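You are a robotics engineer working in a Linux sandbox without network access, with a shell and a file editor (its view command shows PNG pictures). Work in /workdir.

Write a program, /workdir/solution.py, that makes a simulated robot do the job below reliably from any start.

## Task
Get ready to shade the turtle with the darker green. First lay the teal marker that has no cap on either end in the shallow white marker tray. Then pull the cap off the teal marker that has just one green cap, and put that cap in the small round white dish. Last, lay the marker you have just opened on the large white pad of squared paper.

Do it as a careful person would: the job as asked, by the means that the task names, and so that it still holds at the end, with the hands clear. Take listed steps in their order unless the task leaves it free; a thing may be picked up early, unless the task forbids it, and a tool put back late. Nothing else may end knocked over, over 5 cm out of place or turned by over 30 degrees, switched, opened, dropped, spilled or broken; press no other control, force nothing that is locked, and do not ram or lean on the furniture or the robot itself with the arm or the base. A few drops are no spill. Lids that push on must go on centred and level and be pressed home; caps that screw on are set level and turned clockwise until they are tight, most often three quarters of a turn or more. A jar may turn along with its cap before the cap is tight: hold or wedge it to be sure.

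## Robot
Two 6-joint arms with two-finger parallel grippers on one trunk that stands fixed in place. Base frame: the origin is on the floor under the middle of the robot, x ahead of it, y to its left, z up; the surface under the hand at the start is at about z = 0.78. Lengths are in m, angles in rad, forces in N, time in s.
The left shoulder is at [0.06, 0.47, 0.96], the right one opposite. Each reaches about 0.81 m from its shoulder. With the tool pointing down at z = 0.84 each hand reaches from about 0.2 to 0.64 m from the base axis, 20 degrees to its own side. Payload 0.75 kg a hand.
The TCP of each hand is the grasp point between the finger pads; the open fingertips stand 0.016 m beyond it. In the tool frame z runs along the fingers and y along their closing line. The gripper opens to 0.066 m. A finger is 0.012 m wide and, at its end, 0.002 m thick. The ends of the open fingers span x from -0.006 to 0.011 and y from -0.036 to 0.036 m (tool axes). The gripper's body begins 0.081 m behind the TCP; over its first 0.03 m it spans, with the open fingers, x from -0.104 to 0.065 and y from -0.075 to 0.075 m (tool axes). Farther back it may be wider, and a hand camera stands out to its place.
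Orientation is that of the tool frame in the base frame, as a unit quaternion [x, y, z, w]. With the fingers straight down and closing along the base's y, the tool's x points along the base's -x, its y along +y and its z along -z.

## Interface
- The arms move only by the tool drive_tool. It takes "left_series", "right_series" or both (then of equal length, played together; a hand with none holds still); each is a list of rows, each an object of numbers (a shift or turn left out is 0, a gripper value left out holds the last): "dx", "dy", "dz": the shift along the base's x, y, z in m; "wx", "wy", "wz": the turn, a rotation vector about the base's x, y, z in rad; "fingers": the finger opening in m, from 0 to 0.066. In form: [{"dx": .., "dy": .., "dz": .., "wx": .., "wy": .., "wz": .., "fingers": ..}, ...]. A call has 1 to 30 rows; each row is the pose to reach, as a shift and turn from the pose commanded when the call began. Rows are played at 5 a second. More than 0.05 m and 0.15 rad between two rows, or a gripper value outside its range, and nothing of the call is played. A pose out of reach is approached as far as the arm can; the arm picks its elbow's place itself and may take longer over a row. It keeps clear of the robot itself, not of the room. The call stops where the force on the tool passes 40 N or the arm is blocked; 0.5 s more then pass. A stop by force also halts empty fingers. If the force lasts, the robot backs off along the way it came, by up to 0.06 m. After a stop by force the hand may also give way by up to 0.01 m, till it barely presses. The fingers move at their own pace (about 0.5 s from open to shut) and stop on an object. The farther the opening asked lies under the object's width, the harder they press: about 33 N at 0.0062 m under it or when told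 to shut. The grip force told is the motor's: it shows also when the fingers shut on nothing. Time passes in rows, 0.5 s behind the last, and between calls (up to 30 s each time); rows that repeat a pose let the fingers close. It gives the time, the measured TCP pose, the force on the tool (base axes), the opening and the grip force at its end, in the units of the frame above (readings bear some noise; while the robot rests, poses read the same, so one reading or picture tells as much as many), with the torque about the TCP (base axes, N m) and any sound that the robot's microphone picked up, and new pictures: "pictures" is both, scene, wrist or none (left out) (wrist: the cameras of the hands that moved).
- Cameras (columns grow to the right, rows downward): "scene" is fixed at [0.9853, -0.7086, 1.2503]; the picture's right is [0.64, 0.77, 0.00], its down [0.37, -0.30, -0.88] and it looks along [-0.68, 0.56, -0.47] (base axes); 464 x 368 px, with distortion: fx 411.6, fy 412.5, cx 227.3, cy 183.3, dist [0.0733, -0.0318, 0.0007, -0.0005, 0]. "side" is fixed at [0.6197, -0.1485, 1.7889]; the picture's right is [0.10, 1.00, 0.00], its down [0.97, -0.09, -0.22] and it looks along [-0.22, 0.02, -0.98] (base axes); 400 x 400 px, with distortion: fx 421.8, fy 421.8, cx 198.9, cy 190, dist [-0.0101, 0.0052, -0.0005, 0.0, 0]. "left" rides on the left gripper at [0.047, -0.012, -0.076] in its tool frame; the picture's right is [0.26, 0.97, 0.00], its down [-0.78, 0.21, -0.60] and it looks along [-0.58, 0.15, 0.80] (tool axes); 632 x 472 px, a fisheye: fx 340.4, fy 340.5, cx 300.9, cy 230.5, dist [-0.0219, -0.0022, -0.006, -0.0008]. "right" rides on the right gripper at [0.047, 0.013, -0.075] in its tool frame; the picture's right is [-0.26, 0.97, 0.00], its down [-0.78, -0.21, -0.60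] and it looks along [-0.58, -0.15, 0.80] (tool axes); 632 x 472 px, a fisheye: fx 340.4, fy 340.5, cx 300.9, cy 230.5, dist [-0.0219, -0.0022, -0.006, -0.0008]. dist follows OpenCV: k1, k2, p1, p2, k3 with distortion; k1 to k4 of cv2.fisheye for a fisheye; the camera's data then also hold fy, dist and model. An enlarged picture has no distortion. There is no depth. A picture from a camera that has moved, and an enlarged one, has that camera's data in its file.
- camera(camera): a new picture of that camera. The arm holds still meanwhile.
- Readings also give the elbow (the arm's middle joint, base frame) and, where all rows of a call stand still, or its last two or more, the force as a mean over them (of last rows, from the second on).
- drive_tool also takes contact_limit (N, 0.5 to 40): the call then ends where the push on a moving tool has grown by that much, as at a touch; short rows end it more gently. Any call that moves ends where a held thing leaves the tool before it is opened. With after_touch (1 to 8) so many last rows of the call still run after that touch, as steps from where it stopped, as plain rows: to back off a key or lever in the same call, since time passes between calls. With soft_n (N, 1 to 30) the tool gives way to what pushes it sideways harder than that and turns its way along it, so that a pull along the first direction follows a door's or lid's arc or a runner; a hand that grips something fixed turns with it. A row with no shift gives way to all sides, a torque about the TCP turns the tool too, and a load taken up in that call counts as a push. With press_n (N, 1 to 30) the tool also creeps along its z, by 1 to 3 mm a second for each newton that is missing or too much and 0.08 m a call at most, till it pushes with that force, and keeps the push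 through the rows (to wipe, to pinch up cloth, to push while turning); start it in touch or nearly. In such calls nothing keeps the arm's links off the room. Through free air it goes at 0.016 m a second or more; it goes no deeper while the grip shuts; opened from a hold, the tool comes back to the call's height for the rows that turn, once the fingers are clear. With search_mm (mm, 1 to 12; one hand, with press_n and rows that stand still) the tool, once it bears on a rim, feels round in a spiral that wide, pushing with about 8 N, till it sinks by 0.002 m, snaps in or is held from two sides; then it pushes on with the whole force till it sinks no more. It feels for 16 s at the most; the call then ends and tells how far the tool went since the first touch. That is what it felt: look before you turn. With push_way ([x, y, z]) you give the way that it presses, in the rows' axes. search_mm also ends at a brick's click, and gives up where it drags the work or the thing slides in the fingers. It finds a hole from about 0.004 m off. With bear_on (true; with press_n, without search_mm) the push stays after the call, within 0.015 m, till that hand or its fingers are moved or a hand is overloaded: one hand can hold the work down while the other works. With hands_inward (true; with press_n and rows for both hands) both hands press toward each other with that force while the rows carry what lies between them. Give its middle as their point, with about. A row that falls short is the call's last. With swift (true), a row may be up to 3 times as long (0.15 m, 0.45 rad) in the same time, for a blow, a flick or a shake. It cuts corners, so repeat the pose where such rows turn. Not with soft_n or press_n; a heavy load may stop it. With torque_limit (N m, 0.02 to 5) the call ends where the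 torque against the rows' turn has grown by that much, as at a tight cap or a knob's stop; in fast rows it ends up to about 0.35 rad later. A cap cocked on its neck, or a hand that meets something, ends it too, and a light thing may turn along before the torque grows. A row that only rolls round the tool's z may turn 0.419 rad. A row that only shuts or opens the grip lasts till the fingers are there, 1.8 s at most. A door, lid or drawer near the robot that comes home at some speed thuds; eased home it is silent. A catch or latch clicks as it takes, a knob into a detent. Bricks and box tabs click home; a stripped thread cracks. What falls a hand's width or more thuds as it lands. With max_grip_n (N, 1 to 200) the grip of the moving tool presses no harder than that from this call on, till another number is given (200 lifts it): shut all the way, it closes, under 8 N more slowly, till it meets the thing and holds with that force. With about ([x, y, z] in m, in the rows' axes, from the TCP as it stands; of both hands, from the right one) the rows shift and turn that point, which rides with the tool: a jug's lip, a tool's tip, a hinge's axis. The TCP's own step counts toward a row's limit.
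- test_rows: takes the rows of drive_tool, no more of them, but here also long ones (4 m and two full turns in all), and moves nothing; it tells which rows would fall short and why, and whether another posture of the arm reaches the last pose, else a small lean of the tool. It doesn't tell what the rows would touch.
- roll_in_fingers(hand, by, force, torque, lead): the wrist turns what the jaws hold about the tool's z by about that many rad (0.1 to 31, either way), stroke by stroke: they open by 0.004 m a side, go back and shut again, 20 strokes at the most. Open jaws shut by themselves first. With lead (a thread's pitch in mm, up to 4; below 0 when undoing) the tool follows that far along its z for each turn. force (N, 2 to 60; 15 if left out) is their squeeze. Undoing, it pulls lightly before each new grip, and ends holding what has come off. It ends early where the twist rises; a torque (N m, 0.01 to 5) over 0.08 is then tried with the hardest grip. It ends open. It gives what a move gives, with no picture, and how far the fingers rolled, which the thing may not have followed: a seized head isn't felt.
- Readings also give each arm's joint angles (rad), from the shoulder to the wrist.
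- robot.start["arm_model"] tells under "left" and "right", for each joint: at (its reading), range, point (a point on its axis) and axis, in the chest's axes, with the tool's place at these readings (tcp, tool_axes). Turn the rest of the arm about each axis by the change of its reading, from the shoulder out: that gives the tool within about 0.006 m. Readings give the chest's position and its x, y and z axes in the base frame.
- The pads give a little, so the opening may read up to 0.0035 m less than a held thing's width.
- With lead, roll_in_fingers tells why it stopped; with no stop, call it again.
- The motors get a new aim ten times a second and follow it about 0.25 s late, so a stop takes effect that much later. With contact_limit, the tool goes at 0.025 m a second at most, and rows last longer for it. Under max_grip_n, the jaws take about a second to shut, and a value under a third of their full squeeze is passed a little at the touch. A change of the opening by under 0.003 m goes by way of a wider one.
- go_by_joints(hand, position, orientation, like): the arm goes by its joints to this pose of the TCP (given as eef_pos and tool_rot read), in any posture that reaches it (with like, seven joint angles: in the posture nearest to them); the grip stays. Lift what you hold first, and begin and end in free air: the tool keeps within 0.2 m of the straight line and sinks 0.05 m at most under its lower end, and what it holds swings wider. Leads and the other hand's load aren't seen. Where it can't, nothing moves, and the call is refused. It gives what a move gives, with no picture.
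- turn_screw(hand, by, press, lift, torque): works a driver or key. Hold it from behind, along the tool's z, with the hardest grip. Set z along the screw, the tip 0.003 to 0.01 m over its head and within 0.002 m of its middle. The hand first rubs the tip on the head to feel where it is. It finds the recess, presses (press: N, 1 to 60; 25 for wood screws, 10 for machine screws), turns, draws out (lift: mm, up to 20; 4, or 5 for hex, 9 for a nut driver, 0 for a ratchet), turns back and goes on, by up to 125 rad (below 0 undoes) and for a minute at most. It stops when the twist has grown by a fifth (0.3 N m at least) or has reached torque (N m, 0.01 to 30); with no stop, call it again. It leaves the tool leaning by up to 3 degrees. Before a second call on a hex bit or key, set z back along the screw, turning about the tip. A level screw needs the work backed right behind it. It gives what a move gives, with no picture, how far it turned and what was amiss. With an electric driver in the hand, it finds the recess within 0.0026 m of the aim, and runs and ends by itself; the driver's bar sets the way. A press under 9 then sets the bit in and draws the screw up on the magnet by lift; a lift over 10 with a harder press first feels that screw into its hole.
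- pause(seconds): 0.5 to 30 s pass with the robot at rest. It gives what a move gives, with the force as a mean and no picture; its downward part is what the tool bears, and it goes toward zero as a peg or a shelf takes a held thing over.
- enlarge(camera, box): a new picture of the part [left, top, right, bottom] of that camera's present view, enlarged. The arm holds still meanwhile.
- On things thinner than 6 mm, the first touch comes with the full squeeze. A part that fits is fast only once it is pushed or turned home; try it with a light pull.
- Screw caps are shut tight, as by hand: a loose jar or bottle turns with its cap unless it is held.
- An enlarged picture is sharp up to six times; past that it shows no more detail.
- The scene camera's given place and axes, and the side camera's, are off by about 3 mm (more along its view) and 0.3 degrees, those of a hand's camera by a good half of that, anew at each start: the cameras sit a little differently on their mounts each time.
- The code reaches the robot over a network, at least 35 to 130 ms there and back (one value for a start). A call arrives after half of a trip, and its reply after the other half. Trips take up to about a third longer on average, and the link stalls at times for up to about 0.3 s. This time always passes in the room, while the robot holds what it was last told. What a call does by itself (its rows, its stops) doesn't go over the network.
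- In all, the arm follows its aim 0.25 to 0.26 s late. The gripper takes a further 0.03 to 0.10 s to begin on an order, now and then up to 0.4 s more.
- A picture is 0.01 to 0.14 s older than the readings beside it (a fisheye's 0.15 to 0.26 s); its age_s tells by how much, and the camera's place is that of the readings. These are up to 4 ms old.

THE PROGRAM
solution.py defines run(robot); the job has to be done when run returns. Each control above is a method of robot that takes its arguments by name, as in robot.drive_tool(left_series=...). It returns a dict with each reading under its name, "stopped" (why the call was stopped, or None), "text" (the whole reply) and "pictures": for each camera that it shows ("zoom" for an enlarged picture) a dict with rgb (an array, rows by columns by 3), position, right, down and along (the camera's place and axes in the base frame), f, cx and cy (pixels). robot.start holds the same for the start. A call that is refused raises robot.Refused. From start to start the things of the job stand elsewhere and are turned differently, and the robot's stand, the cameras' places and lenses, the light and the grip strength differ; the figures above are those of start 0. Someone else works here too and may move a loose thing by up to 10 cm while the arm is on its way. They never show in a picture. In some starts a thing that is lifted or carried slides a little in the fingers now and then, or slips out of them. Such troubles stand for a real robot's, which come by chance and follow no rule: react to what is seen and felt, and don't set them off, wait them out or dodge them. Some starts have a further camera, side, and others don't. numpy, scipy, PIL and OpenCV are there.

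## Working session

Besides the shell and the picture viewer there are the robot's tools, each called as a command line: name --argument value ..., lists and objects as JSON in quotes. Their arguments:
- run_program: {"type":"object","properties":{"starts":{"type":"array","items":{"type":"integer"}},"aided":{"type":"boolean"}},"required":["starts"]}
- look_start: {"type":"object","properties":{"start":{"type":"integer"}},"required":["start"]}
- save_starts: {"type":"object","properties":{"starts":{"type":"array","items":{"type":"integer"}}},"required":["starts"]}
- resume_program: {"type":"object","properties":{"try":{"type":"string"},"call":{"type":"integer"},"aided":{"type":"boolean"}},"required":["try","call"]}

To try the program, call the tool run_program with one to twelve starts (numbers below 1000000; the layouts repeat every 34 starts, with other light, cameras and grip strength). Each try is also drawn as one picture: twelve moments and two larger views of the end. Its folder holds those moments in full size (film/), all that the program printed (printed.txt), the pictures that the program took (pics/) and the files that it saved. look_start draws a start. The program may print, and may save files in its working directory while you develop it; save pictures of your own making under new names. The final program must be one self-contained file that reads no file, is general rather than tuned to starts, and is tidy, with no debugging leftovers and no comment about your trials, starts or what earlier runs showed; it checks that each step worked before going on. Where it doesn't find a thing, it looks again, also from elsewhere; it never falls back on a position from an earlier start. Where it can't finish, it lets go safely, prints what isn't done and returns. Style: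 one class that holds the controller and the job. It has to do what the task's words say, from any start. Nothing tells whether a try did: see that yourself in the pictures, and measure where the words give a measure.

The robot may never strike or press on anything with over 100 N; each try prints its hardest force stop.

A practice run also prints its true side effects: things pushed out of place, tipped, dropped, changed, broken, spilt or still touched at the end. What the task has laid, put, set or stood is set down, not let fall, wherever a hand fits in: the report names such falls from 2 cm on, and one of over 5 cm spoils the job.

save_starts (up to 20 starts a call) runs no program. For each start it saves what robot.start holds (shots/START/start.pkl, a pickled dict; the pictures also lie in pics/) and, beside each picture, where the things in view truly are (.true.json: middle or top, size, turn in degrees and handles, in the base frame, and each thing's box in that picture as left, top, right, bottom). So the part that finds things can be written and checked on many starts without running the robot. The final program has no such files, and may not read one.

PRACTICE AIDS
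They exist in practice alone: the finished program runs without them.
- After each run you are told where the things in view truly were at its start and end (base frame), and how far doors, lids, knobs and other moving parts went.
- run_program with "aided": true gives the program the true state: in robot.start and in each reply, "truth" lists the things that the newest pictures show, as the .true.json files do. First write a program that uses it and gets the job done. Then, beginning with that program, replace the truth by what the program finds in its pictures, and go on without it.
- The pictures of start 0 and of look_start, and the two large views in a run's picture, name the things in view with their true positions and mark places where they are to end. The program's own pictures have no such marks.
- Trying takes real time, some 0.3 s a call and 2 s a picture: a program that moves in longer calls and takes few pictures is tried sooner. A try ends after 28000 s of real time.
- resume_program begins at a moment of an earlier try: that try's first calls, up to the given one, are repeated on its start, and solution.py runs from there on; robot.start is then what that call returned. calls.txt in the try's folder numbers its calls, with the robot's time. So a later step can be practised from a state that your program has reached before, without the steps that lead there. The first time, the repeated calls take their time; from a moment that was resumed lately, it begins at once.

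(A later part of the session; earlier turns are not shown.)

```bash
cd /workdir/dev && cat p4_job.py
```

```text
    # ------------------------------------------------------------ finding

    def floor(self, point):
        """The height of what a thing at this point lies on."""
        for holder, height in FLOORS.items():
            found = self.known.get(holder)
            if found and (np.abs((point - found.place) @ found.axes)[:2] < ROOM[holder][1]).all():
                return TABLE + height
        return TABLE

    def identify(self, name, views, middle, radius):
        """Look for a thing in these views. Half seen, it counts only where it was before."""
        shape, last = SHAPES[name], self.known.get(name)
        twins = [found for other, found in self.known.items() if other != name and SHAPES[other] is shape]
        middle = np.r_[middle[:2], (TABLE if name in FLOORS else self.floor(middle)) + shape.rest]
        for thing in candidates(views, shape, middle, radius):
            stayed = last and np.linalg.norm((thing.place - last.place)[:2]) < 0.012
            taken = any(np.linalg.norm((thing.place - twin.place)[:2]) < 0.025 for twin in twins)
            if thing.likely and (stayed or thing.checked and thing.seen > 0.5 and not taken):
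                if last and shape.turns == 36 and thing.axes[:, 0] @ last.axes[:, 0] < 0:
                    thing.axes = thing.axes * [-1, -1, 1]
                self.known[name] = thing
                return True
        return False

    def outlooks(self, hand, name):
        """Views to seek a thing in, each with a middle and a radius: from here first, then from elsewhere."""
        last = self.known.get(name)
        if last:
            for aside in ([0, 0, 0], [-0.04, 0.03, 0.08], [0.02, -0.06, 0.15]):
                if any(aside):
                    low = 0 if self.grips[hand] else 1
                    tip = np.r_[last.place[:2] + aside[:2], TABLE + CARRY + low * aside[2]]
                    if not self.reaches(hand, tip, self.pose(hand)[1]):
                        continue
                    self.travel(hand, tip, self.pose(hand)[1])
                view = self.look(hand)
                self.check_grip(hand, [view])
                if name not in FLOORS:
                    yield [view], last.place, 0.14
                yield [view, self.overview(last.place)], last.place, 0.14
        for middle in MIDDLES:
            yield [self.overview(middle)], middle, 0.3
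        self.set_down(hand)
        for tip, axes in LOOKOUTS[hand]:
            self.travel(hand, tip, axes)
            view = self.look(hand)
            yield [view], on_table(view.place, view.axes[:, 2]), 0.3

    def locate(self, hand, name):
        if not any(self.identify(name, *outlook) for outlook in self.outlooks(hand, name)):
            raise RuntimeError(f"the {name} is not to be seen")

    def survey(self):
        """Map the table, calibrate both arms from their lookouts, and find the things of the job."""
        views = []
        for step in range(3):
            self.move({hand: LOOKOUTS[hand][step] for hand in HANDS})
            if step == 0:
                self.map_table()
            views += [self.seat_camera(hand) if step == 0 else self.look(hand) for hand in HANDS]
        for name, hand in (("tray", "right"), ("pad", "right"), ("dish", "left"),
                           ("bare marker", "right"), ("capped marker", "right")):
            own = views[HANDS.index(hand)::2][::-1]
            if not any(self.identify(name, [view], on_table(view.place, view.axes[:, 2]), 0.3) for view in own):
                self.locate(hand, name)

    # ------------------------------------------------------------ handling

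    def held_pose(self, hand):
        if not self.grips[hand]:
            raise RuntimeError(f"the {hand} hand is empty")
        grip, (tip, axes) = self.grips[hand], self.pose(hand)
        return tip + axes @ grip.place, axes @ grip.axes

    def check_grip(self, hand, views):
        """Measure how the held thing sits in the fingers. False if the views don't show it there."""
        grip = self.grips[hand]
        if not grip:
            return False
        tilts = 0.1 * (grip.name != "cap")
        thing = fit(views, SHAPES[grip.name], *self.held_pose(hand), [0.012, 0.003, 0.004, 0, tilts, 0.03])
        if thing.likely:
            tip, axes = self.pose(hand)
            grip.place, grip.axes = axes.T @ (thing.place - tip), axes.T @ thing.axes
        return thing.likely

    def forget_grip(self, hand):
        """The hand holds nothing any more; its thing is to be sought below where it was."""
        place, axes = self.held_pose(hand)
        self.known[self.grips[hand].name] = Record(place=np.r_[place[:2], self.floor(place) + THICK / 2],
                                                   axes=turn(heading(axes[:, 0]) * UP))
        self.grips[hand] = None

    def shut(self, hand, grip):
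        self.fingers(hand, 0.0)
        if not 0.0095 < self.arms[hand].opening < 0.0165:
            self.fingers(hand, 0.034)
            raise RuntimeError(f"the {hand} hand has missed the {grip.name}")
        self.grips[hand] = grip

    def let_go(self, hand):
        """Open just enough, rise straight up, and open wide."""
        self.forget_grip(hand)
        self.fingers(hand, 0.026)
        tip, axes = self.pose(hand)
        self.move({hand: (np.r_[tip[:2], TABLE + CRUISE], axes)}, 0.01)
        self.fingers(hand, 0.066)

    def set_down(self, hand):
        """Lay whatever the hand holds on what is below it."""
        if self.grips[hand]:
            place, (tip, axes) = self.held_pose(hand)[0], self.pose(hand)
            self.travel(hand, tip + (self.floor(place) + THICK / 2 + 0.001 - place[2]) * UP, axes)
        if self.grips[hand]:
            self.let_go(hand)

    def make_room(self, hand, point):
        """Take the other hand off to its own side if it is near this point."""
        other, side = ("left", 1) if hand == "right" else ("right", -1)
        tip, axes = self.pose(other)
        if np.linalg.norm((tip - point)[:2]) < 0.2:
            self.travel(other, np.array([0.36, point[1] + side * 0.24, max(tip[2], TABLE + CARRY)]), axes)

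    def aim(self, hand, grip, target, spots):
        """The hand's pose for the first of these spots on the target that it reaches; those before are dropped."""
        found = self.known[target]
        height = TABLE + FLOORS[target] + 0.001 if target in FLOORS else self.floor(found.place)
        while spots:
            place = np.r_[(found.place + found.axes @ spots[0][0])[:2], height + THICK / 2]
            tip, axes = hand_pose(grip, place, found.axes @ turn(spots[0][1] * UP))
            if all(self.reaches(hand, tip + rise * UP, axes) for rise in (0, 0.05)):
                return tip, axes
            spots.pop(0)
        raise RuntimeError(f"the {target} is out of the {hand} hand's reach")

    def approach(self, hand, grip, target, spots, rises, within):
        """Go down to a spot on the target, finding the target anew at each height and following it."""
        spots, stage, loaded = list(spots), 0, self.grips[hand]
        tip, axes = self.aim(hand, grip, target, spots)
        for _ in range(12):
            self.make_room(hand, tip)
            self.travel(hand, tip + rises[stage] * UP, axes)
            self.locate(hand, target)
            if loaded and not self.grips[hand]:
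                raise RuntimeError(f"the {grip.name} is no longer in the hand")
            tip, axes = self.aim(hand, grip, target, spots)
            miss = np.linalg.norm((tip - self.pose(hand)[0])[:2]) + 0.05 * abs(self.swing(hand, tip, axes))
            low = self.pose(hand)[0][2] < tip[2] + 0.004
            if stage == len(rises) - 1 and miss < within and low:
                return
            stage = 0 if miss > 0.025 else min(stage + 1, len(rises) - (1 if miss < within else 2))
        raise RuntimeError(f"the {hand} hand can't settle on the {target}")

    def grasp_spots(self, hand, name):
        """The ways to grip a lying thing: in line with it first, and with the least swing of the wrist."""
        found, grip = self.known[name], make_grip(name)
        ways = [0] if name == "capped marker" else sorted((0, np.pi), key=lambda way: abs(
            self.swing(hand, *hand_pose(grip, found.place, found.axes @ turn(way * UP)))))
        return [(np.zeros(3), way + skew) for skew in (0, 0.15, -0.15, 0.3, -0.3, 0.45, -0.45) for way in ways]

    def hover(self, hand, name):
        """Look at a lying thing from above, with the fingers wide."""
        tip, axes = self.aim(hand, make_grip(name), name, self.grasp_spots(hand, name))
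        self.make_room(hand, tip)
        self.travel(hand, tip + 0.1 * UP, axes)
        if self.arms[hand].opening < 0.06:
            self.fingers(hand, 0.066)
        self.locate(hand, name)

    def pick(self, hand, name):
        grip = make_grip(name)
        self.fingers(hand, 0.034)
        self.approach(hand, grip, name, self.grasp_spots(hand, name), (0.07, 0.028, 0), 0.007)
        self.shut(hand, grip)
        tip, axes = self.pose(hand)
        self.move({hand: (np.r_[tip[:2], TABLE + CARRY], axes)}, 0.008)
        if not self.check_grip(hand, [self.look(hand)]):
            self.set_down(hand)
            raise RuntimeError(f"the {hand} hand hasn't got hold of the {name}")

    def lies_in(self, hand, name, holder):
        thing = self.known[name]
        if np.linalg.norm((thing.place - self.known[holder].place)[:2]) > 0.16:
            return False
        self.locate(hand, holder)
        half = (0.01 if name == "cap" else 0.066) * thing.axes[:, 0]
        found = self.known[holder]
        return margin(holder, (thing.place + [-half, half] - found.place) @ found.axes) > 0

    def put(self, hand, name, holder):
        """Bring a thing into its holder, unless it is seen to lie there. True once it is seen there."""
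        if not self.grips[hand]:
            self.hover(hand, name)
            if self.lies_in(hand, name, holder):
                return True
            self.pick(hand, name)
        self.approach(hand, self.grips[hand], holder, SPOTS[holder], (0.036, 0), 0.008)
        self.let_go(hand)
        return False

    # ------------------------------------------------------------ pulling the cap off

    def meeting_pose(self):
        """Where the marker is held for both hands to reach it, its cap to the left and clear of the dish."""
        dish = self.known["dish"].place
        places = [np.array([x, y, TABLE + CARRY + DEPTH]) for y in (-0.06, -0.09, -0.12) for x in (0.38, 0.34, 0.41, 0.3)]
        places.sort(key=lambda place: -min(0.09, *(np.linalg.norm((place + [0, y, 0] - dish)[:2]) for y in (0, 0.06, 0.12))))
        axes = turn(np.pi / 2 * UP)
        for place in places:
            if self.reaches("left", *self.cap_pose(place, axes)):
                return place, axes
        raise RuntimeError("the hands find no place to meet")

    @staticmethod
    def cap_pose(place, axes):
        """The left hand's pose on the cap of a marker with this pose."""
        return hand_pose(make_grip("cap"), place + CAP_AT * axes[:, 0], turn(heading(-axes[:, 0]) * UP))

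    def grip_cap(self):
        """Bring the left hand in from above and behind the cap, both cameras watching it, and shut."""
        self.fingers("left", 0.04)
        for back in (0.07, 0.025, 0, 0, 0, 0):
            place, axes = self.held_pose("right")
            tip, pointing = self.cap_pose(place, axes)
            self.move({"left": (tip + back * (axes[:, 0] + UP), pointing)}, max(0.005, back / 3))
            if not self.check_grip("right", [self.look(hand) for hand in HANDS]):
                raise RuntimeError("the capped marker isn't seen in the right hand")
            if self.grips["right"].place[0] < -0.004:
                raise RuntimeError("the marker is gripped too near its cap")
            miss = (self.cap_pose(*self.held_pose("right"))[0] - self.pose("left")[0]) @ axes
            if (np.abs(miss) < [0.005, 0.003, 0.003]).all():
                return self.shut("left", make_grip("cap"))
        raise RuntimeError("the left hand can't settle on the cap")

    def uncap(self):
        """Hold the marker in the right hand and pull its cap off with the left. True once they are apart."""
        if not self.grips["right"]:
            self.hover("right", "capped marker")
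            self.pick("right", "capped marker")
        self.travel("right", *hand_pose(self.grips["right"], *self.meeting_pose()))
        try:
            self.grip_cap()
            along = self.held_pose("right")[1][:, 0]
            self.grips["right"].name = "opened marker"
            self.move({hand: (self.pose(hand)[0] + way * along, self.pose(hand)[1])
                       for hand, way in (("left", 0.04), ("right", -0.02))}, 0.004)
            views = [self.look(hand) for hand in HANDS]
            if all([self.check_grip(hand, views) for hand in HANDS]):
                return True
        except RuntimeError as setback:
            print(f"Setback: {setback}.")
        return self.sort_out()

    def sort_out(self):
        """After a pull gone wrong: lay everything down and see whether the cap is off."""
        middle = self.pose("right")[0]
        for hand in HANDS:
            self.set_down(hand)
        self.fingers("left", 0.066)
        self.move({"left": (self.pose("left")[0] + [0, 0.04, 0.06], self.pose("left")[1])}, 0.01)
        self.travel("left", *LOOKOUTS["left"][-1])
        self.fingers("right", 0.066)
        for rise in (0.09, 0.15, 0.2):
            self.travel("right", np.r_[middle[0], middle[1] + rise / 3, TABLE + rise], self.pose("right")[1])
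            views = [self.look("right")]
            if self.identify("capped marker", views, middle, 0.2):
                return False
            if self.identify("opened marker", views, middle, 0.2):
                self.known.setdefault("cap", self.known["opened marker"])
                return True
        return False

    # ------------------------------------------------------------ the whole job

    def persist(self, placing):
        """Try a step till it is seen to be done."""
        for _ in range(8):
            try:
                if self.put(*placing) if placing else self.uncap():
                    return
            except (RuntimeError, self.robot.Refused) as setback:
                print(f"Setback: {setback}.")
        raise RuntimeError("too many setbacks")

    def park(self, hand):
        self.set_down(hand)
        self.travel(hand, *LOOKOUTS[hand][-1 if hand == "left" else 0])

    def run(self):
        try:
            self.survey()
            for deed, placing in STEPS:
                self.persist(placing)
                self.undone.remove(deed)
            for deed, placing in STEPS:
                if placing:
                    self.undone.append(deed)
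                    self.persist(placing)
                    self.undone.remove(deed)
        except (RuntimeError, self.robot.Refused) as reason:
            print(f"Giving up: {reason}.")
        for hand in HANDS:
            try:
                self.park(hand)
            except (RuntimeError, self.robot.Refused) as reason:
                print(f"The {hand} hand isn't parked: {reason}.")
        print("Not done: " + "; ".join(self.undone) + "." if self.undone else "The job is done.")


def run(robot):
    MarkerJob(robot).run()
```

```bash
cd /workdir/dev && cat t3.py build.sh vw.py common.py; ls; ls ../runs
```

```text
import pickle, io, builtins, time as _time, traceback
np.set_printoptions(precision=1, suppress=True, linewidth=250)
LOG=open('log.txt','w')
def log(*a): builtins.print(*a,file=LOG); LOG.flush()
def print(*a): builtins.print(*a); log('#####',*a)
TN={'bare marker':'light green marker','capped marker':'dark green marker','opened marker':'dark green marker','cap':'dark green brush tip cap','tray':'marker tray','pad':'grid paper pad','dish':'bead dish'}
class Spy:
    def __init__(s, robot): s.r=robot; s.start=robot.start; s.Refused=robot.Refused; s.truth={}; s.n=0; s.note(robot.start)
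    def note(s, r):
        if 'left_eef_pos' in r: s.last=r
        t=r.get('truth') or []
        if isinstance(t,dict): t=t.get('things',[x for v in t.values() if isinstance(v,list) for x in v])
        for x in t:
            if 'centre' in x:
                o=s.truth.get(x['name'])
                if o and np.linalg.norm(np.subtract(o['centre'],x['centre']))>.004 and x['centre'][2]<.8 and o['centre'][2]<.8: log('   TRUTH-MOVED',x['name'],o['centre'],o.get('yaw'),'->',x['centre'],x.get('yaw'))
                s.truth[x['name']]=x
        if r.get('stopped'): print('   STOP call',s.n,r.get('time'),r['stopped'][:150])
        for l in r.get('text','').split('\n'):
            if 'sound' in l or 'short' in l: log('   TEXT',l[:200])
    def __getattr__(s,n):
        def f(**k):
            r=getattr(s.r,n)(**k); s.n+=1; s.note(r); return r
        return f
_cand=candidates
def candidates(views,shape,middle,radius):
    for t in _cand(views,shape,middle,radius):
        log('      cand',t.place*1000,f"{np.degrees(heading(t.axes[:,0])):.0f} m{t.match:.2f} s{t.seen:.2f}",'likely' if t.likely else 'no','checked' if t.checked else '?'); yield t
_fit=fit
def fit(*a):
    global LASTFIT
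    LASTFIT=_fit(*a); return LASTFIT
class Dev(MarkerJob):
    def keep(s,v,hand):
        v.id=len(s.views)
        s.views.append(dict(hand=hand,v={k:getattr(v,k) for k in ('place','axes','fisheye','focal','centre','dist')},png=cv2.imencode('.png',v.rgb)[1],hidden=cv2.imencode('.png',(v.colours.sum(2)==0).astype(np.uint8))[1],truth=dict(s.robot.truth),pose={h:s.pose(h) for h in HANDS},opening={h:s.arms[h].opening for h in HANDS},grips={h:dict(vars(g)) if g else None for h,g in s.grips.items()},call=s.robot.n))
        return v
    def look(s,hand,view=None):
        v=s.keep(super().look(hand,view),hand); e=s.errors
        log('look',v.id,hand,'call',s.robot.n,s.pose(hand)[0]*1000,np.round(getattr(v,'matches',0),2).tolist(),'off',np.degrees(e[OFFSETS[hand]]),'loc',e[LOCAL[hand]][:3]*1000)
        return v
    def overview(s,m): return s.keep(super().overview(m),'scene')
    def tr(s,name,place,axes):
        t=s.robot.truth.get(TN[name])
        if not t: return ''
        e=place-t['centre']
        if 'marker' in name: e=e+.0145*axes[:,0]*(1 if name!='bare marker' else -np.sign(e@axes[:,0]))
        if name=='dish': e[2]-=.016
        return f"ERR {e*1000} true yaw {t.get('yaw')} tilt {t.get('tilt')}"
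    def identify(s,name,views,middle,radius):
        t=_time.time(); ok=super().identify(name,views,middle,radius); k=s.known.get(name)
        log('  identify',name,[v.id for v in views],radius,f'{_time.time()-t:.1f}s','FOUND '+f"m{k.match:.2f} s{k.seen:.2f} "+s.tr(name,k.place,k.axes) if ok else 'NOT FOUND')
        return ok
    def check_grip(s,hand,views):
        ok=super().check_grip(hand,views); g=s.grips[hand]
        if g:
            t=LASTFIT; n=make_grip(g.name if g.name!='opened marker' else 'capped marker')
            log('  grip',hand,g.name,[v.id for v in views],'OK' if ok else 'BAD',f"m{t.match:.2f} s{t.seen:.2f}",'shift',n.axes.T@(g.place-n.place)*1000,'rot',np.degrees(turn_vector(n.axes.T@g.axes)),f'pitch {np.degrees(np.arcsin(t.axes[2,0])):.1f}',s.tr(g.name,t.place,t.axes))
        return ok
    def move(s,goals,pace=0.025):
        try: super().move(goals,pace)
        finally:
            for h,(t,a) in goals.items(): log('   move',h,t*1000,f'yaw {np.degrees(wrap(tool_yaw(a))):.0f}','err',(s.pose(h)[0]-t)*1000,f"{np.degrees(np.linalg.norm(turn_vector(s.pose(h)[1]@a.T))):.1f}",'F',s.robot.last[h+'_wrist_force'],'op',s.arms[h].opening,'t',s.robot.last['time'])
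    def fingers(s,hand,o):
        super().fingers(hand,o); log('   fingers',hand,o,s.arms[hand].opening,s.robot.last[hand+'_gripper_force'])
    def persist(s,p):
        log('=== step',p); super().persist(p)
def run(robot):
    j=Dev(Spy(robot)); j.views=[]; t=_time.time()
    try: j.run()
    finally: pickle.dump(j.views,open('views.pkl','wb')); log('real',_time.time()-t,'cpu',_time.process_time())
cd /workdir/dev
cat p1_geo.py p2_see.py p3_ctl.py p4_job.py > lib.py
cat lib.py t3.py > ../solution.py
python3 -c "import lib"
import pickle,glob,sys
from common import *
from lib import *
np.set_printoptions(precision=1,suppress=True,linewidth=200)
def views(run):
    d=glob.glob(f'/workdir/runs/{run}*')[0]; return pickle.load(open(d+'/views.pkl','rb'))
def get(V,k):
    v=Record(**V[k]['v']); v.rgb=cv2.imdecode(V[k]['png'],1); sort_colours(v,cv2.imdecode(V[k]['hidden'],0)); return v
def paint(v):
    return (v.colours@np.array([[150,90,40],[0,255,0],[0,120,255],[255,255,255]])).clip(0,255).astype(np.uint8)
if __name__=='__main__':
    V=views(sys.argv[1]); ims=[]
    for k in map(int,sys.argv[2].split(',')):
        v=get(V,k)
        for im in (v.rgb,paint(v)): ims.append(label(cv2.resize(im,(474,354),interpolation=cv2.INTER_AREA),k))
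    save('/tmp/a.png',tile(ims,4))
import pickle, json, glob, numpy as np, cv2
def load(i):
    s=pickle.load(open(f'/workdir/shots/{i}/start.pkl','rb'))
    th={}
    for f in glob.glob(f'/workdir/shots/{i}/pics/*.true.json'):
        for t in json.load(open(f))['things']:
            if 'centre' in t: th[t['name']]=t
    return s,th
def save(name,rgb): cv2.imwrite(name,cv2.cvtColor(np.ascontiguousarray(rgb),cv2.COLOR_RGB2BGR))
def tile(ims,cols):
    h=max(i.shape[0] for i in ims); w=max(i.shape[1] for i in ims)
    rows=(len(ims)+cols-1)//cols
    o=np.zeros((rows*h,cols*w,3),np.uint8)
    for k,i in enumerate(ims): o[k//cols*h:k//cols*h+i.shape[0],k%cols*w:k%cols*w+i.shape[1]]=i
    return o
def label(im,t):
    im=np.ascontiguousarray(im).copy(); cv2.putText(im,str(t),(4,16),0,0.55,(0,0,0),3); cv2.putText(im,str(t),(4,16),0,0.55,(255,255,0),1); return im
build.sh
col.pkl
col.py
col2.py
common.py
f.png
fing.py
fing2.py
geo.py
kin.pkl
kin.py
lag.py
lag2.py
lib.py
p1_geo.py
p2_see.py
p3_ctl.py
p4_job.py
r1.py
r2.py
ref.png
ref0.png
ref13.png
ref2.png
ref7.png
reg.py
s1.py
s2.py
scene_a.png
scene_b.png
scene_c.png
side_a.png
side_b.png
side_c.png
t1.py
t2.py
t3.py
v1.py
v2.py
v3.py
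vw.py
w1.png
wrist_a.png
wrist_b.png
z1.png
z2.png
003_start0
004_start13
004_start2
004_start7
005_start0
006_start0
007_start13
007_start2
007_start7
008_start0
```

```bash
cd /workdir/runs/008_start0 && ls && grep -v "cand\|   move" log.txt | cut -c1-220 | tail -100
```

```text
calls.txt
film
film.png
log.txt
pics
printed.txt
solution.py
views.pkl
look 130 left call 381 [339.1 202.7 810.7] [125.0, 0.18, 0.49] off [-1.9 -0.4 -0.3  6.3 -0.5 -1.4] loc [-0.4 -0.1  0.1]
  identify cap [130] 0.14 0.3s FOUND m0.95 s0.98 ERR [ 4.4 -5.2 -0.5] true yaw 0.0 tilt 90
look 131 left call 385 [338.1 203.9 783. ] [79.0, 0.16, 1.0] off [-1.9 -0.4 -0.3  6.3 -0.6 -1.4] loc [-0.6 -0.  -0.2]
  identify cap [131] 0.14 0.3s FOUND m0.94 s0.93 ERR [ 4.7 -5.2 -0.5] true yaw 0.0 tilt 90
   fingers left 0.0 0.0129 33.5
look 132 left call 389 [339.1 202.5 821.1] [107.0, 0.15, 0.26] off [-1.9 -0.4 -0.3  6.3 -0.6 -1.4] loc [-0.2  0.1 -0.2]
  grip left cap [132] OK m0.92 s0.56 shift [-1.1 -0.1 -0. ] rot [ 0.   0.  -0.1] pitch 0.7 ERR [ 4.3 -5.1 -0.9] true yaw 0.0 tilt 90
look 133 left call 393 [315.4 281.4 829.3] [59.0, 0.2, 0.99] off [-1.9 -0.4 -0.3  6.3 -0.6 -1.4] loc [-0.2 -0.5 -0.2]
  grip left cap [133] OK m0.75 s0.55 shift [-1.9  0.3 -0. ] rot [ 0.  -0.  -0.3] pitch -0.1 ERR [ 4.7 -5.2 -0.7] true yaw 179.0 tilt 91
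  identify dish [133, 134] 0.14 0.4s NOT FOUND
look 135 left call 397 [276.1 312.  823.6] [23.0, 0.11, 0.92] off [-1.9 -0.4 -0.3  6.3 -0.5 -1.4] loc [-0.2 -0.5 -0.1]
  grip left cap [135] OK m0.86 s0.54 shift [-1.9  0.3 -0.9] rot [ 0.  -0.  -0.3] pitch 0.0 ERR [ 4.4 -4.6 -1.2] true yaw 179.0 tilt 90
  identify dish [135, 136] 0.14 0.3s NOT FOUND
look 137 left call 401 [336.9 222.5 826.8] [75.0, 0.2, 0.4] off [-1.9 -0.4 -0.3  6.3 -0.5 -1.4] loc [-0.3 -0.1 -0.1]
  grip left cap [137] OK m0.88 s0.55 shift [-1.9  0.3 -1. ] rot [ 0.  -0.  -0.6] pitch 0.1 ERR [ 4.1 -5.1 -1.2] true yaw 179.0 tilt 90
  identify dish [137, 138] 0.14 0.3s NOT FOUND
  identify dish [139] 0.3 0.3s NOT FOUND
  identify dish [140] 0.3 0.2s NOT FOUND
  identify dish [141] 0.3 0.2s NOT FOUND
   TRUTH-MOVED dark green brush tip cap [0.332, 0.225, 0.797] 179.0 -> [0.333, 0.229, 0.789] 179.0
   fingers left 0.026 0.0259 0.0
   fingers left 0.066 0.0659 0.0
look 142 left call 413 [ 322.3  300.3 1029.2] [338.0, 0.34, 4.68] off [-1.9 -0.4 -0.3  6.3 -0.5 -1.4] loc [1.3 0.3 0.1]
  identify dish [142] 0.3 0.1s FOUND m0.92 s1.00 ERR [ 4.4 -5.1  0. ] true yaw 157.0 tilt 0
##### Setback: the cap is no longer in the hand.
look 143 left call 416 [336.1 221.6 884.7] [287.0, 0.27, 0.36] off [-1.9 -0.4 -0.3  6.3 -0.5 -1.4] loc [0.2 0.  0.1]
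  identify cap [143] 0.14 0.3s FOUND m0.94 s1.00 ERR [ 4.5 -4.8 -0.5] true yaw 179.0 tilt 90
look 144 left call 418 [335.6 221.9 883.5] [296.0, 0.25, 0.34] off [-1.9 -0.4 -0.3  6.3 -0.5 -1.4] loc [0.3 0.  0. ]
  identify dish [144, 145] 0.14 0.5s NOT FOUND
look 146 left call 422 [279.7 331.3 903.5] [234.0, 0.33, 0.82] off [-1.9 -0.4 -0.3  6.3 -0.5 -1.4] loc [ 0.2 -0.2  0.1]
  identify dish [146, 147] 0.14 0.2s FOUND m0.66 s1.00 ERR [ 4.1 -5.1  0. ] true yaw 157.0 tilt 0
   fingers left 0.034 0.0342 0.0
look 148 left call 429 [337.2 222.9 852.7] [168.0, 0.16, 0.11] off [-1.9 -0.4 -0.3  6.3 -0.5 -1.4] loc [-0.   0.1  0. ]
  identify cap [148] 0.14 0.3s FOUND m0.95 s0.99 ERR [ 4.2 -5.1 -0.5] true yaw 179.0 tilt 90
look 149 left call 433 [337.6 222.6 811.8] [120.0, 0.16, 0.29] off [-1.9 -0.4 -0.3  6.3 -0.6 -1.4] loc [-0.3 -0.1  0. ]
  identify cap [149] 0.14 0.3s FOUND m0.95 s0.98 ERR [ 4.2 -5.1 -0.5] true yaw 179.0 tilt 90
look 150 left call 437 [337.  222.6 783.4] [77.0, 0.2, 1.43] off [-1.9 -0.4 -0.3  6.3 -0.6 -1.4] loc [-0.7 -0.3 -0. ]
  identify cap [150] 0.14 0.3s FOUND m0.94 s0.95 ERR [ 4.3 -5.1 -0.5] true yaw 179.0 tilt 90
   fingers left 0.0 0.0132 32.5
look 151 left call 441 [338.  221.1 821.1] [99.0, 0.13, 0.48] off [-1.9 -0.4 -0.3  6.3 -0.6 -1.4] loc [-0.4  0.1  0.2]
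  grip left cap [151] OK m0.94 s0.59 shift [-0.  -0.8 -0.4] rot [-0.   0.  -0.2] pitch -0.1 ERR [ 4.7 -5.3 -1.3] true yaw -179.0 tilt 90
look 152 left call 445 [321.1 302.  828. ] [53.0, 0.12, 1.04] off [-1.9 -0.4 -0.3  6.3 -0.6 -1.4] loc [-0.3 -0.3 -0.3]
  grip left cap [152] OK m0.77 s0.58 shift [ 0.4  0.2 -0.9] rot [-0.   0.  -0.2] pitch -0.1 ERR [ 4.3 -5.9 -0.9] true yaw 0.0 tilt 90
  identify dish [152, 153] 0.14 0.4s NOT FOUND
look 154 left call 449 [281.8 330.9 824.2] [28.0, 0.12, 0.71] off [-1.9 -0.4 -0.3  6.3 -0.6 -1.4] loc [-0.1 -0.4 -0.2]
  grip left cap [154] OK m0.87 s0.57 shift [ 0.   0.1 -0.9] rot [-0.   0.  -0.2] pitch -0.5 ERR [ 3.9 -5.6 -1.7] true yaw 0.0 tilt 89
  identify dish [154, 155] 0.14 0.5s NOT FOUND
look 156 left call 453 [341.1 239.8 826.6] [70.0, 0.14, 0.5] off [-1.9 -0.4 -0.3  6.3 -0.5 -1.4] loc [-0.3 -0.1 -0.2]
  grip left cap [156] OK m0.89 s0.57 shift [-0.4  0.1 -0.9] rot [-0.   0.  -0.2] pitch -0.1 ERR [ 4.1 -5.4 -1.3] true yaw 0.0 tilt 90
  identify dish [156, 157] 0.14 0.4s NOT FOUND
  identify dish [158] 0.3 0.2s NOT FOUND
  identify dish [159] 0.3 0.3s NOT FOUND
  identify dish [160] 0.3 0.3s NOT FOUND
   TRUTH-MOVED dark green brush tip cap [0.337, 0.242, 0.797] 0.0 -> [0.337, 0.245, 0.789] 0.0
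   fingers left 0.026 0.0261 0.1
   fingers left 0.066 0.0662 0.1
look 161 left call 465 [ 321.4  299.1 1030.7] [341.0, 0.37, 3.9] off [-1.9 -0.4 -0.3  6.3 -0.5 -1.4] loc [ 1.2  0.2 -0. ]
  identify dish [161] 0.3 0.0s FOUND m0.93 s1.00 ERR [ 3.5 -4.9  0. ] true yaw 154.0 tilt 0
##### Setback: the cap is no longer in the hand.
look 162 left call 468 [339.9 237.9 884. ] [279.0, 0.27, 0.24] off [-1.9 -0.4 -0.3  6.3 -0.5 -1.4] loc [ 0.  -0.  -0.2]
  identify cap [162] 0.14 0.4s FOUND m0.94 s1.00 ERR [ 4.7 -4.9 -0.5] true yaw -1.0 tilt 90
look 163 left call 470 [339.7 238.  883.3] [286.0, 0.26, 0.3] off [-1.9 -0.4 -0.3  6.3 -0.6 -1.4] loc [-0.1 -0.3  0. ]
  identify dish [163, 164] 0.14 0.4s NOT FOUND
look 165 left call 474 [280.2 347.  901.9] [213.0, 0.36, 0.68] off [-1.9 -0.4 -0.3  6.3 -0.6 -1.4] loc [ 0.3 -0.   0.1]
  identify dish [165, 166] 0.14 0.1s FOUND m0.66 s1.00 ERR [ 3.6 -4.9  0. ] true yaw 154.0 tilt 0
   fingers left 0.034 0.0339 0.1
look 167 left call 481 [341.6 237.8 852.1] [160.0, 0.13, 0.26] off [-1.9 -0.4 -0.3  6.3 -0.6 -1.4] loc [-0.2 -0.1 -0.2]
  identify cap [167] 0.14 0.3s FOUND m0.94 s0.99 ERR [ 4.7 -5.3 -0.5] true yaw -1.0 tilt 90
look 168 left call 485 [340.5 238.4 812.3] [116.0, 0.17, 0.38] off [-1.9 -0.4 -0.3  6.3 -0.6 -1.4] loc [-0.3 -0.1 -0. ]
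  identify cap [168] 0.14 0.3s FOUND m0.93 s0.99 ERR [ 4.4 -5.3 -0.5] true yaw -1.0 tilt 90
look 169 left call 489 [342.8 237.8 783.8] [78.0, 0.13, 0.71] off [-1.9 -0.4 -0.3  6.3 -0.6 -1.4] loc [-0.5 -0.  -0.2]
  identify cap [169] 0.14 0.4s FOUND m0.93 s0.95 ERR [ 4.4 -5.3 -0.5] true yaw -1.0 tilt 90
   fingers left 0.0 0.0131 33.1
look 170 left call 493 [341.4 238.  820.4] [97.0, 0.11, 0.34] off [-1.9 -0.4 -0.3  6.3 -0.6 -1.4] loc [-0.4  0.  -0.1]
  grip left cap [170] OK m0.92 s0.59 shift [-0.  -0.8 -0. ] rot [ 0.  -0.  -0.5] pitch 0.4 ERR [ 4.1 -5.5 -0.6] true yaw 0.0 tilt 90
look 171 left call 497 [321.  317.3 829.6] [50.0, 0.12, 1.22] off [-1.9 -0.4 -0.3  6.3 -0.6 -1.4] loc [-0.1 -0.4 -0.4]
  grip left cap [171] OK m0.77 s0.58 shift [ 0.   0.2 -0.3] rot [ 0.  -0.  -0.5] pitch 0.0 ERR [ 4.2 -5.2 -0.6] true yaw -180.0 tilt 90
  identify dish [171, 172] 0.14 0.5s NOT FOUND
look 173 left call 501 [278.2 347.4 823. ] [22.0, 0.12, 1.93] off [-1.9 -0.4 -0.3  6.3 -0.6 -1.4] loc [-0.3 -0.7 -0.2]
  grip left cap [173] OK m0.88 s0.57 shift [ 0.   0.1 -1.9] rot [ 0.  -0.  -0.5] pitch -0.4 ERR [ 4.3 -5.1 -2.9] true yaw -180.0 tilt 91
  identify dish [173, 174] 0.14 0.5s NOT FOUND
look 175 left call 505 [340.8 257.8 826.3] [66.0, 0.16, 0.93] off [-1.9 -0.4 -0.3  6.3 -0.5 -1.4] loc [-0.3 -0.1 -0.4]
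  grip left cap [175] OK m0.88 s0.58 shift [ 0.   0.1 -1.9] rot [ 0.  -0.  -0.5] pitch 0.0 ERR [ 3.9 -4.8 -2.6] true yaw -180.0 tilt 90
  identify dish [175, 176] 0.14 0.4s NOT FOUND
  identify dish [177] 0.3 0.2s NOT FOUND
  identify dish [178] 0.3 0.2s NOT FOUND
  identify dish [179] 0.3 0.2s NOT FOUND
   TRUTH-MOVED dark green brush tip cap [0.337, 0.259, 0.798] -180.0 -> [0.336, 0.263, 0.789] -180.0
   fingers left 0.026 0.0258 0.1
   fingers left 0.066 0.0659 0.0
look 180 left call 517 [ 322.4  299.  1030.5] [333.0, 0.38, 3.0] off [-1.9 -0.4 -0.3  6.3 -0.5 -1.4] loc [1.  0.4 0.2]
  identify dish [180] 0.3 0.0s FOUND m0.92 s1.00 ERR [ 4.2 -5.3  0. ] true yaw 148.0 tilt 0
##### Setback: the cap is no longer in the hand.
##### Giving up: too many setbacks.
   TRUTH-MOVED dark green marker [0.377, -0.065, 0.799] 0.0 -> [0.377, -0.066, 0.791] 0.0
   TRUTH-MOVED dark green marker [0.377, -0.066, 0.791] 0.0 -> [0.377, -0.065, 0.786] 0.0
   fingers right 0.026 0.0263 0.3
   fingers right 0.066 0.0661 0.1
##### Not done: put the cap in the dish; lay the opened marker on the pad.
real 1379.8096346855164 cpu 322.800733262
```

View /workdir/start0/pics/000_side.png

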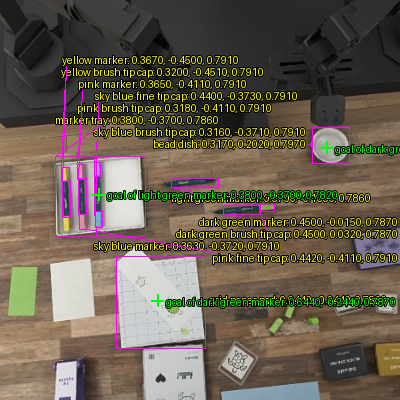

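View /workdir/start0/pics/000_scene.png

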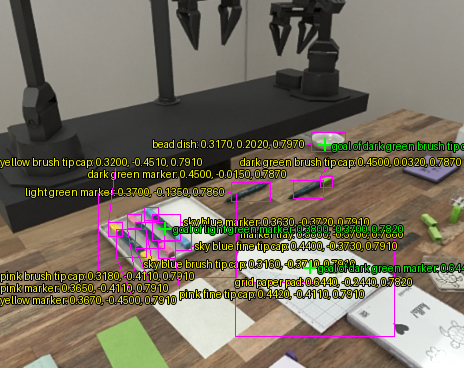

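```bash
cd /workdir/dev && cat s2.py; grep -v "cand\|   move" ../runs/008_start0/log.txt | cut -c1-200 | head -90
```

```text
from vw import *
import lib
V=views('008')
TN={'bare marker':'light green marker','capped marker':'dark green marker','opened marker':'dark green marker','cap':'dark green brush tip cap'}
for w,cw in ((.0065,.007),(.0062,.0067),(.006,.0065),(.0057,.0062)):
  lib.BODY[:,1:]=np.sign(lib.BODY[:,1:])*w; 
  for c in (lib.CAP,lib.CAP_ON): c[:,1]=np.sign(c[:,1])*cw
  out=[]
  for k in (10,11,13,22,27,29,31,33,35,34,36,38,40,54,55):
    d=V[k]; h=d['hand']; g=d['grips'][h]; v=get(V,k); n=make_grip(g['name'] if g['name']!='opened marker' else 'capped marker'); tip,A=d['pose'][h]
    t=fit([v],SHAPES[g['name']],tip+A@n.place,A@n.axes,[0.012, 0.003, 0.004, 0, 0.1*(g['name']!='cap'), 0.03])
    T=d['truth'][TN[g['name']]]
    out.append(f"{k}:z{(t.place[2]-T['centre'][2])*1000:.1f} p{np.degrees(np.arcsin(t.axes[2,0])):.1f}/{90-T['tilt']} {'' if t.likely else 'BAD'}")
  print(w,' '.join(out))
for ks,n in (((36,),'dish'),((38,),'dish'),((40,),'dish'),((37,),'dish'),((44,),'dish'),((11,),'tray'),((12,),'tray'),((13,),'tray'),((16,),'tray'),((11,12),'tray'),((43,),'pad'),((42,),'pad'),((12,),'pad'),((3,),'pad'),((5,),'pad')):
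    c=np.array(V[ks[0]]['truth'][{'dish':'bead dish','tray':'marker tray','pad':'grid paper pad'}[n]]['centre']); m=np.r_[c[:2]+[.03,-.02],TABLE+SHAPES[n].rest]
    print(ks,n,' | '.join(f"{(f.place-c)[:2]*1000} {np.degrees(heading(f.axes[:,0])):.0f} m{f.match:.2f} s{f.seen:.2f} {'ok' if f.likely else 'NO'}{'' if f.checked else '?'}" for f,_ in zip(candidates([get(V,k) for k in ks],SHAPES[n],m,.14),range(5))))
look 0 left call 6 [ 315.4  283.4 1029.6] [199.0, 0.29, 5.22] off [-1.5 -0.  -0.3  6.6 -0.9 -0.7] loc [0.1 0.  0. ]
look 1 right call 8 [ 363.5 -378.5 1025.9] [361.0, 0.34, 3.21] off [-1.8  0.1  0.   2.8 -1.  -0.5] loc [ 0.  -0.1 -0. ]
look 2 left call 11 [328.5 101.7 983.4] [222.0, 0.32, 1.69] off [-1.9 -0.4 -0.   6.5 -0.7 -1.2] loc [-0.1  0.2  0.2]
look 3 right call 13 [ 477.4 -266.  1000.3] [207.0, 0.31, 4.79] off [-1.4  0.1 -0.2  2.8 -0.8  0. ] loc [-0.7  0.1  0.1]
look 4 left call 16 [299.9 279.6 997.5] [243.0, 0.29, 1.32] off [-2.2 -0.4  0.   6.5 -0.8 -1.6] loc [ 0.   0.4 -0.1]
look 5 right call 18 [ 379.5 -141.7  979.6] [393.0, 0.28, 8.69] off [-1.3 -0.1  0.2  2.8 -0.8  0.1] loc [-0.3 -1.1  0.1]
  identify tray [5] 0.3 2.8s FOUND m0.58 s0.86 ERR [ 3.6 -2.4  5. ] true yaw 90.0 tilt 0
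  identify pad [5] 0.3 4.0s NOT FOUND
  identify pad [3] 0.3 2.4s FOUND m0.78 s0.87 ERR [ 1.3 -1.8  2. ] true yaw 1.0 tilt 0
  identify dish [4] 0.3 0.0s FOUND m0.94 s0.98 ERR [ 2.8 -4.5  0. ] true yaw -168.0 tilt 0
  identify bare marker [5] 0.3 3.2s FOUND m0.89 s0.94 ERR [ 3.3 -2.3  0.5] true yaw 0.0 tilt 90
  identify capped marker [5] 0.3 6.2s FOUND m0.73 s0.82 ERR [ 2.5 -5.1 -0.5] true yaw 0.0 tilt 90
=== step ('right', 'bare marker', 'tray')
look 6 right call 21 [ 371.7 -151.1  884.9] [155.0, 0.18, 1.71] off [-1.3 -0.2  0.4  2.8 -0.8  0.1] loc [ 0.1 -0.5  0.4]
  identify bare marker [6] 0.14 0.8s FOUND m0.89 s0.95 ERR [ 3.2 -2.3  0.5] true yaw 0.0 tilt 90
   fingers right 0.034 0.034 0.0
look 7 right call 26 [ 371.3 -151.5  852.8] [94.0, 0.2, 0.51] off [-1.3 -0.2  0.4  2.8 -0.8  0.1] loc [ 0.  -0.2  0.3]
  identify bare marker [7] 0.14 1.1s FOUND m0.88 s0.94 ERR [ 3.  -2.3  0.5] true yaw 0.0 tilt 90
look 8 right call 30 [ 371.7 -150.3  810.9] [69.0, 0.24, 0.47] off [-1.3 -0.3  0.4  2.8 -0.8  0.1] loc [ 0.  -0.1  0.3]
  identify bare marker [8] 0.14 1.0s FOUND m0.86 s0.94 ERR [ 2.6 -2.3  0.5] true yaw 0.0 tilt 90
look 9 right call 34 [ 372.2 -152.5  783.2] [42.0, 0.14, 0.23] off [-1.4 -0.3  0.4  2.8 -0.8  0.1] loc [0.  0.1 0.2]
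  identify bare marker [9] 0.14 1.0s FOUND m0.81 s0.85 ERR [ 3.  -4.2  0.5] true yaw 0.0 tilt 90
   fingers right 0.0 0.0118 33.1
look 10 right call 38 [ 373.8 -151.   822. ] [87.0, 0.13, 0.2] off [-1.4 -0.3  0.4  2.8 -0.8  0.1] loc [ 0.  -0.2  0.2]
  grip right bare marker [10] OK m0.87 s0.56 shift [-0.4  0.   0.5] rot [0.  4.3 0.6] pitch -4.0 ERR [ 3.6 -3.  -0.5] true yaw 0.0 tilt 90
look 11 right call 41 [ 383.  -320.2  825.9] [69.0, 0.22, 0.64] off [-1.3 -0.3  0.4  2.8 -0.8  0.2] loc [ 0.4 -0.1 -0.1]
  grip right bare marker [11] OK m0.51 s0.57 shift [1.9 0.  0.8] rot [0.  4.7 0.7] pitch 0.3 ERR [ 2.  -1.2 -0. ] true yaw 89.0 tilt 86
  identify tray [11, 12] 0.14 3.6s FOUND m0.57 s0.97 ERR [ 1.1 -1.1  5. ] true yaw 90.0 tilt 0
   TRUTH-MOVED light green marker [0.366, -0.317, 0.799] 89.0 -> [0.365, -0.318, 0.794] 89.0
look 13 right call 46 [ 382.4 -318.6  789.4] [22.0, 0.18, 0.15] off [-1.3 -0.3  0.4  2.8 -0.8  0.2] loc [ 0.2  0.  -0. ]
  grip right bare marker [13] OK m0.49 s0.58 shift [1.6 0.  1.1] rot [0.  4.8 0.9] pitch -0.6 ERR [ 1.6 -0.7  0.4] true yaw 89.0 tilt 87
  identify tray [13, 14] 0.14 4.2s FOUND m0.52 s0.89 ERR [ 1.7 -1.1  5. ] true yaw 90.0 tilt 0
   fingers right 0.026 0.0262 0.1
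   fingers right 0.066 0.0659 0.1
look 15 right call 53 [ 382.  -317.1  888.1] [152.0, 0.29, 0.48] off [-1.3 -0.3  0.4  2.8 -0.8  0.2] loc [0.2 0.2 0.1]
  identify bare marker [15] 0.14 1.0s FOUND m0.49 s0.99 ERR [ 3.  -1.8  0.5] true yaw 89.0 tilt 90
look 16 right call 55 [ 381.5 -317.   888.4] [155.0, 0.33, 0.34] off [-1.3 -0.3  0.4  2.9 -0.8  0.2] loc [0.2 0.2 0.1]
  identify tray [16, 17] 0.14 3.5s FOUND m0.60 s1.00 ERR [ 2.3 -1.1  5. ] true yaw 90.0 tilt 0
=== step None
look 18 right call 59 [450.9 -43.1 888.2] [314.0, 0.21, 3.37] off [-1.3 -0.2  0.2  2.8 -0.7  0.2] loc [-1.  -0.3 -0.3]
  identify capped marker [18] 0.14 1.8s FOUND m0.89 s0.96 ERR [ 3.  -2.9 -0.5] true yaw 0.0 tilt 90
   fingers right 0.034 0.034 0.1
look 19 right call 64 [454.  -40.9 852.4] [213.0, 0.13, 2.14] off [-1.3 -0.2  0.2  2.8 -0.7  0.3] loc [-0.8 -0.1 -0.3]
  identify capped marker [19] 0.14 1.9s FOUND m0.87 s0.95 ERR [ 3.3 -2.3 -0.5] true yaw 0.0 tilt 90
look 20 right call 68 [452.6 -39.6 810.3] [128.0, 0.09, 1.23] off [-1.3 -0.1  0.1  2.8 -0.7  0.3] loc [-0.6 -0.2  0. ]
  identify capped marker [20] 0.14 1.9s FOUND m0.84 s0.82 ERR [ 3.6 -3.2 -0.5] true yaw 0.0 tilt 90
look 21 right call 72 [452.6 -39.7 784.2] [75.0, 0.17, 0.61] off [-1.3 -0.1  0.1  2.8 -0.7  0.3] loc [-0.4 -0.2 -0. ]
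  identify capped marker [21] 0.14 1.8s FOUND m0.76 s0.72 ERR [ 3.7 -2.9 -0.5] true yaw 0.0 tilt 90
   fingers right 0.0 0.0121 33.3
look 22 right call 76 [450.7 -38.7 822.7] [155.0, 0.13, 0.72] off [-1.3 -0.1  0.1  2.8 -0.7  0.3] loc [-0.5 -0.1 -0. ]
  grip right capped marker [22] BAD m0.76 s0.52 shift [0. 0. 0.] rot [0. 0. 0.] pitch -0.5 ERR [ 3.7 -2.3 -1. ] true yaw 0.0 tilt 90
   TRUTH-MOVED dark green marker [0.447, -0.014, 0.796] 0.0 -> [0.448, -0.013, 0.789] 0.0
   TRUTH-MOVED dark green brush tip cap [0.447, 0.032, 0.796] 0.0 -> [0.448, 0.034, 0.789] 0.0
   fingers right 0.026 0.0262 0.1
   fingers right 0.066 0.066 0.0
##### Setback: the right hand hasn't got hold of the capped marker.
look 23 right call 84 [451.6 -37.3 884.7] [319.0, 0.2, 0.99] off [-1.2 -0.1  0.1  2.8 -0.7  0.3] loc [-0.6 -0.2 -0.1]
  identify capped marker [23] 0.14 1.7s FOUND m0.87 s0.96 ERR [ 4.  -2.2 -0.5] true yaw 0.0 tilt 90
   fingers right 0.034 0.0338 0.0
look 24 right call 89 [451.6 -38.  851.6] [211.0, 0.15, 0.26] off [-1.2 -0.1  0.1  2.8 -0.7  0.3] loc [-0.3  0.  -0.1]
  identify capped marker [24] 0.14 2.0s FOUND m0.87 s0.95 ERR [ 4.4 -2.2 -0.5] true yaw 0.0 tilt 90
look 25 right call 93 [452.3 -37.4 811.8] [141.0, 0.13, 0.23] off [-1.2 -0.1  0.1  2.8 -0.6  0.3] loc [-0.2 -0.2  0.1]
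  identify capped marker [25] 0.14 1.9s FOUND m0.84 s0.84 ERR [ 4.1 -3.1 -0.5] true yaw 0.0 tilt 90
look 26 right call 97 [453.4 -36.6 784.1] [75.0, 0.14, 0.25] off [-1.2 -0.1  0.   2.8 -0.7  0.3] loc [-0.2 -0.2  0. ]
  identify capped marker [26] 0.14 1.9s FOUND m0.76 s0.73 ERR [ 4.1 -2.8 -0.5] true yaw 0.0 tilt 90
   fingers right 0.0 0.012 33.0
look 27 right call 101 [451.8 -36.9 821.9] [162.0, 0.11, 0.27] off [-1.2 -0.1  0.   2.8 -0.6  0.3] loc [-0.3 -0.  -0. ]
  grip right capped marker [27] OK m0.77 s0.53 shift [ 0.4  0.4 -1.4] rot [0.  3.6 0.6] pitch -3.3 ERR [ 4.2 -1.  -2.2] true yaw 1.0 tilt 90
   fingers left 0.04 0.04 0.0
look 28 left call 106 [377.2  71.3 897.5] [254.0, 0.18, 9.57] off [-2.3 -0.5  0.1  6.4 -0.6 -1.9] loc [-1.3  0.2 -0.1]
look 29 right call 108 [379.5 -69.  827.1] [105.0, 0.17, 0.68] off [-1.3 -0.1  0.1  2.8 -0.7  0.3] loc [ 0.1 -0.5  0.1]
  grip right capped marker [28, 29] OK m0.74 s0.68 shift [-0.4  0.4 -1.1] rot [-0.   3.   0.4] pitch 0.4 ERR [ 4.2 -2.  -2.4] true yaw 0.0 tilt 87
look 30 left call 111 [378.8  24.8 852.4] [155.0, 0.21, 4.39] off [-2.2 -0.5  0.1  6.3 -0.7 -1.9] loc [-1.   0.2 -0.1]
look 31 right call 113 [379.6 -68.8 828.6] [109.0, 0.17, 0.38] off [-1.3 -0.1  0.1  2.8 -0.7  0.3] loc [ 0.  -0.4 -0. ]
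  grip right capped marker [30, 31] OK m0.79 s0.76 shift [-1.9  0.7 -1.4] rot [0.  0.9 0.4] pitch 2.7 ERR [ 3.9 -3.3 -1.7] true yaw 0.0 tilt 87
look 32 left call 116 [377.8   0.3 831.1] [123.0, 0.2, 2.56] off [-2.2 -0.5  0.1  6.3 -0.7 -1.8] loc [-0.9  0.3 -0. ]
look 33 right call 118 [379.8 -69.  829.6] [105.0, 0.16, 0.19] off [-1.3 -0.1  0.1  2.8 -0.7  0.2] loc [ 0.  -0.3 -0. ]
  grip right capped marker [32, 33] OK m0.80 s0.79 shift [-1.1  0.4 -0.5] rot [0.  1.6 0.4] pitch 2.1 ERR [ 4.6 -2.8 -1.9] true yaw 0.0 tilt 86
   fingers left 0.0 0.0131 32.8
look 34 left call 122 [382.3  38.7 830. ] [96.0, 0.16, 0.74] off [-2.2 -0.5  0.1  6.3 -0.7 -1.8] loc [-0.4 -0.   0.1]
look 35 right call 124 [379.4 -89.9 829. ] [111.0, 0.17, 0.31] off [-1.3 -0.1  0.1  2.8 -0.7  0.2] loc [ 0.2 -0.3  0.2]
  grip left cap [34, 35] OK m0.95 s0.55 shift [-1.5 -0.5  1.7] rot [ 0.   0.  -0.3] pitch 0.2 ERR [ 4.8 -3.  -1.9] true yaw 0.0 tilt 86
  grip right opened marker [34, 35] OK m0.85 s0.57 shift [-1.1  0.4 -0.5] rot [0.  1.6 0.4] pitch 2.1 ERR [ 4.1 -2.7 -1.6] true yaw 0.0 tilt 87
=== step ('left', 'cap', 'dish')
look 36 left call 127 [320.7 196.3 826.7] [52.0, 0.12, 1.83] off [-2.2 -0.4 -0.1  6.3 -0.6 -1.8] loc [ 0.6 -0.3 -0.1]
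  grip left cap [36] OK m0.75 s0.54 shift [-2.3 -0.6  1.7] rot [ 0.   0.  -0.3] pitch 0.1 ERR [ 4.1 -2.9 -1.6] true yaw 1.0 tilt 86
  identify dish [36, 37] 0.14 0.5s NOT FOUND
look 38 left call 131 [279.8 227.9 824.4] [20.0, 0.18, 0.9] off [-2.1 -0.4 -0.1  6.3 -0.6 -1.8] loc [ 0.5 -0.1  0.1]
  grip left cap [38] OK m0.86 s0.47 shift [-2.3 -0.6  0.7] rot [ 0.   0.  -0.6] pitch 0.2 ERR [ 4.3 -3.3 -2.9] true yaw 1.0 tilt 86
  identify dish [38, 39] 0.14 0.4s NOT FOUND
```

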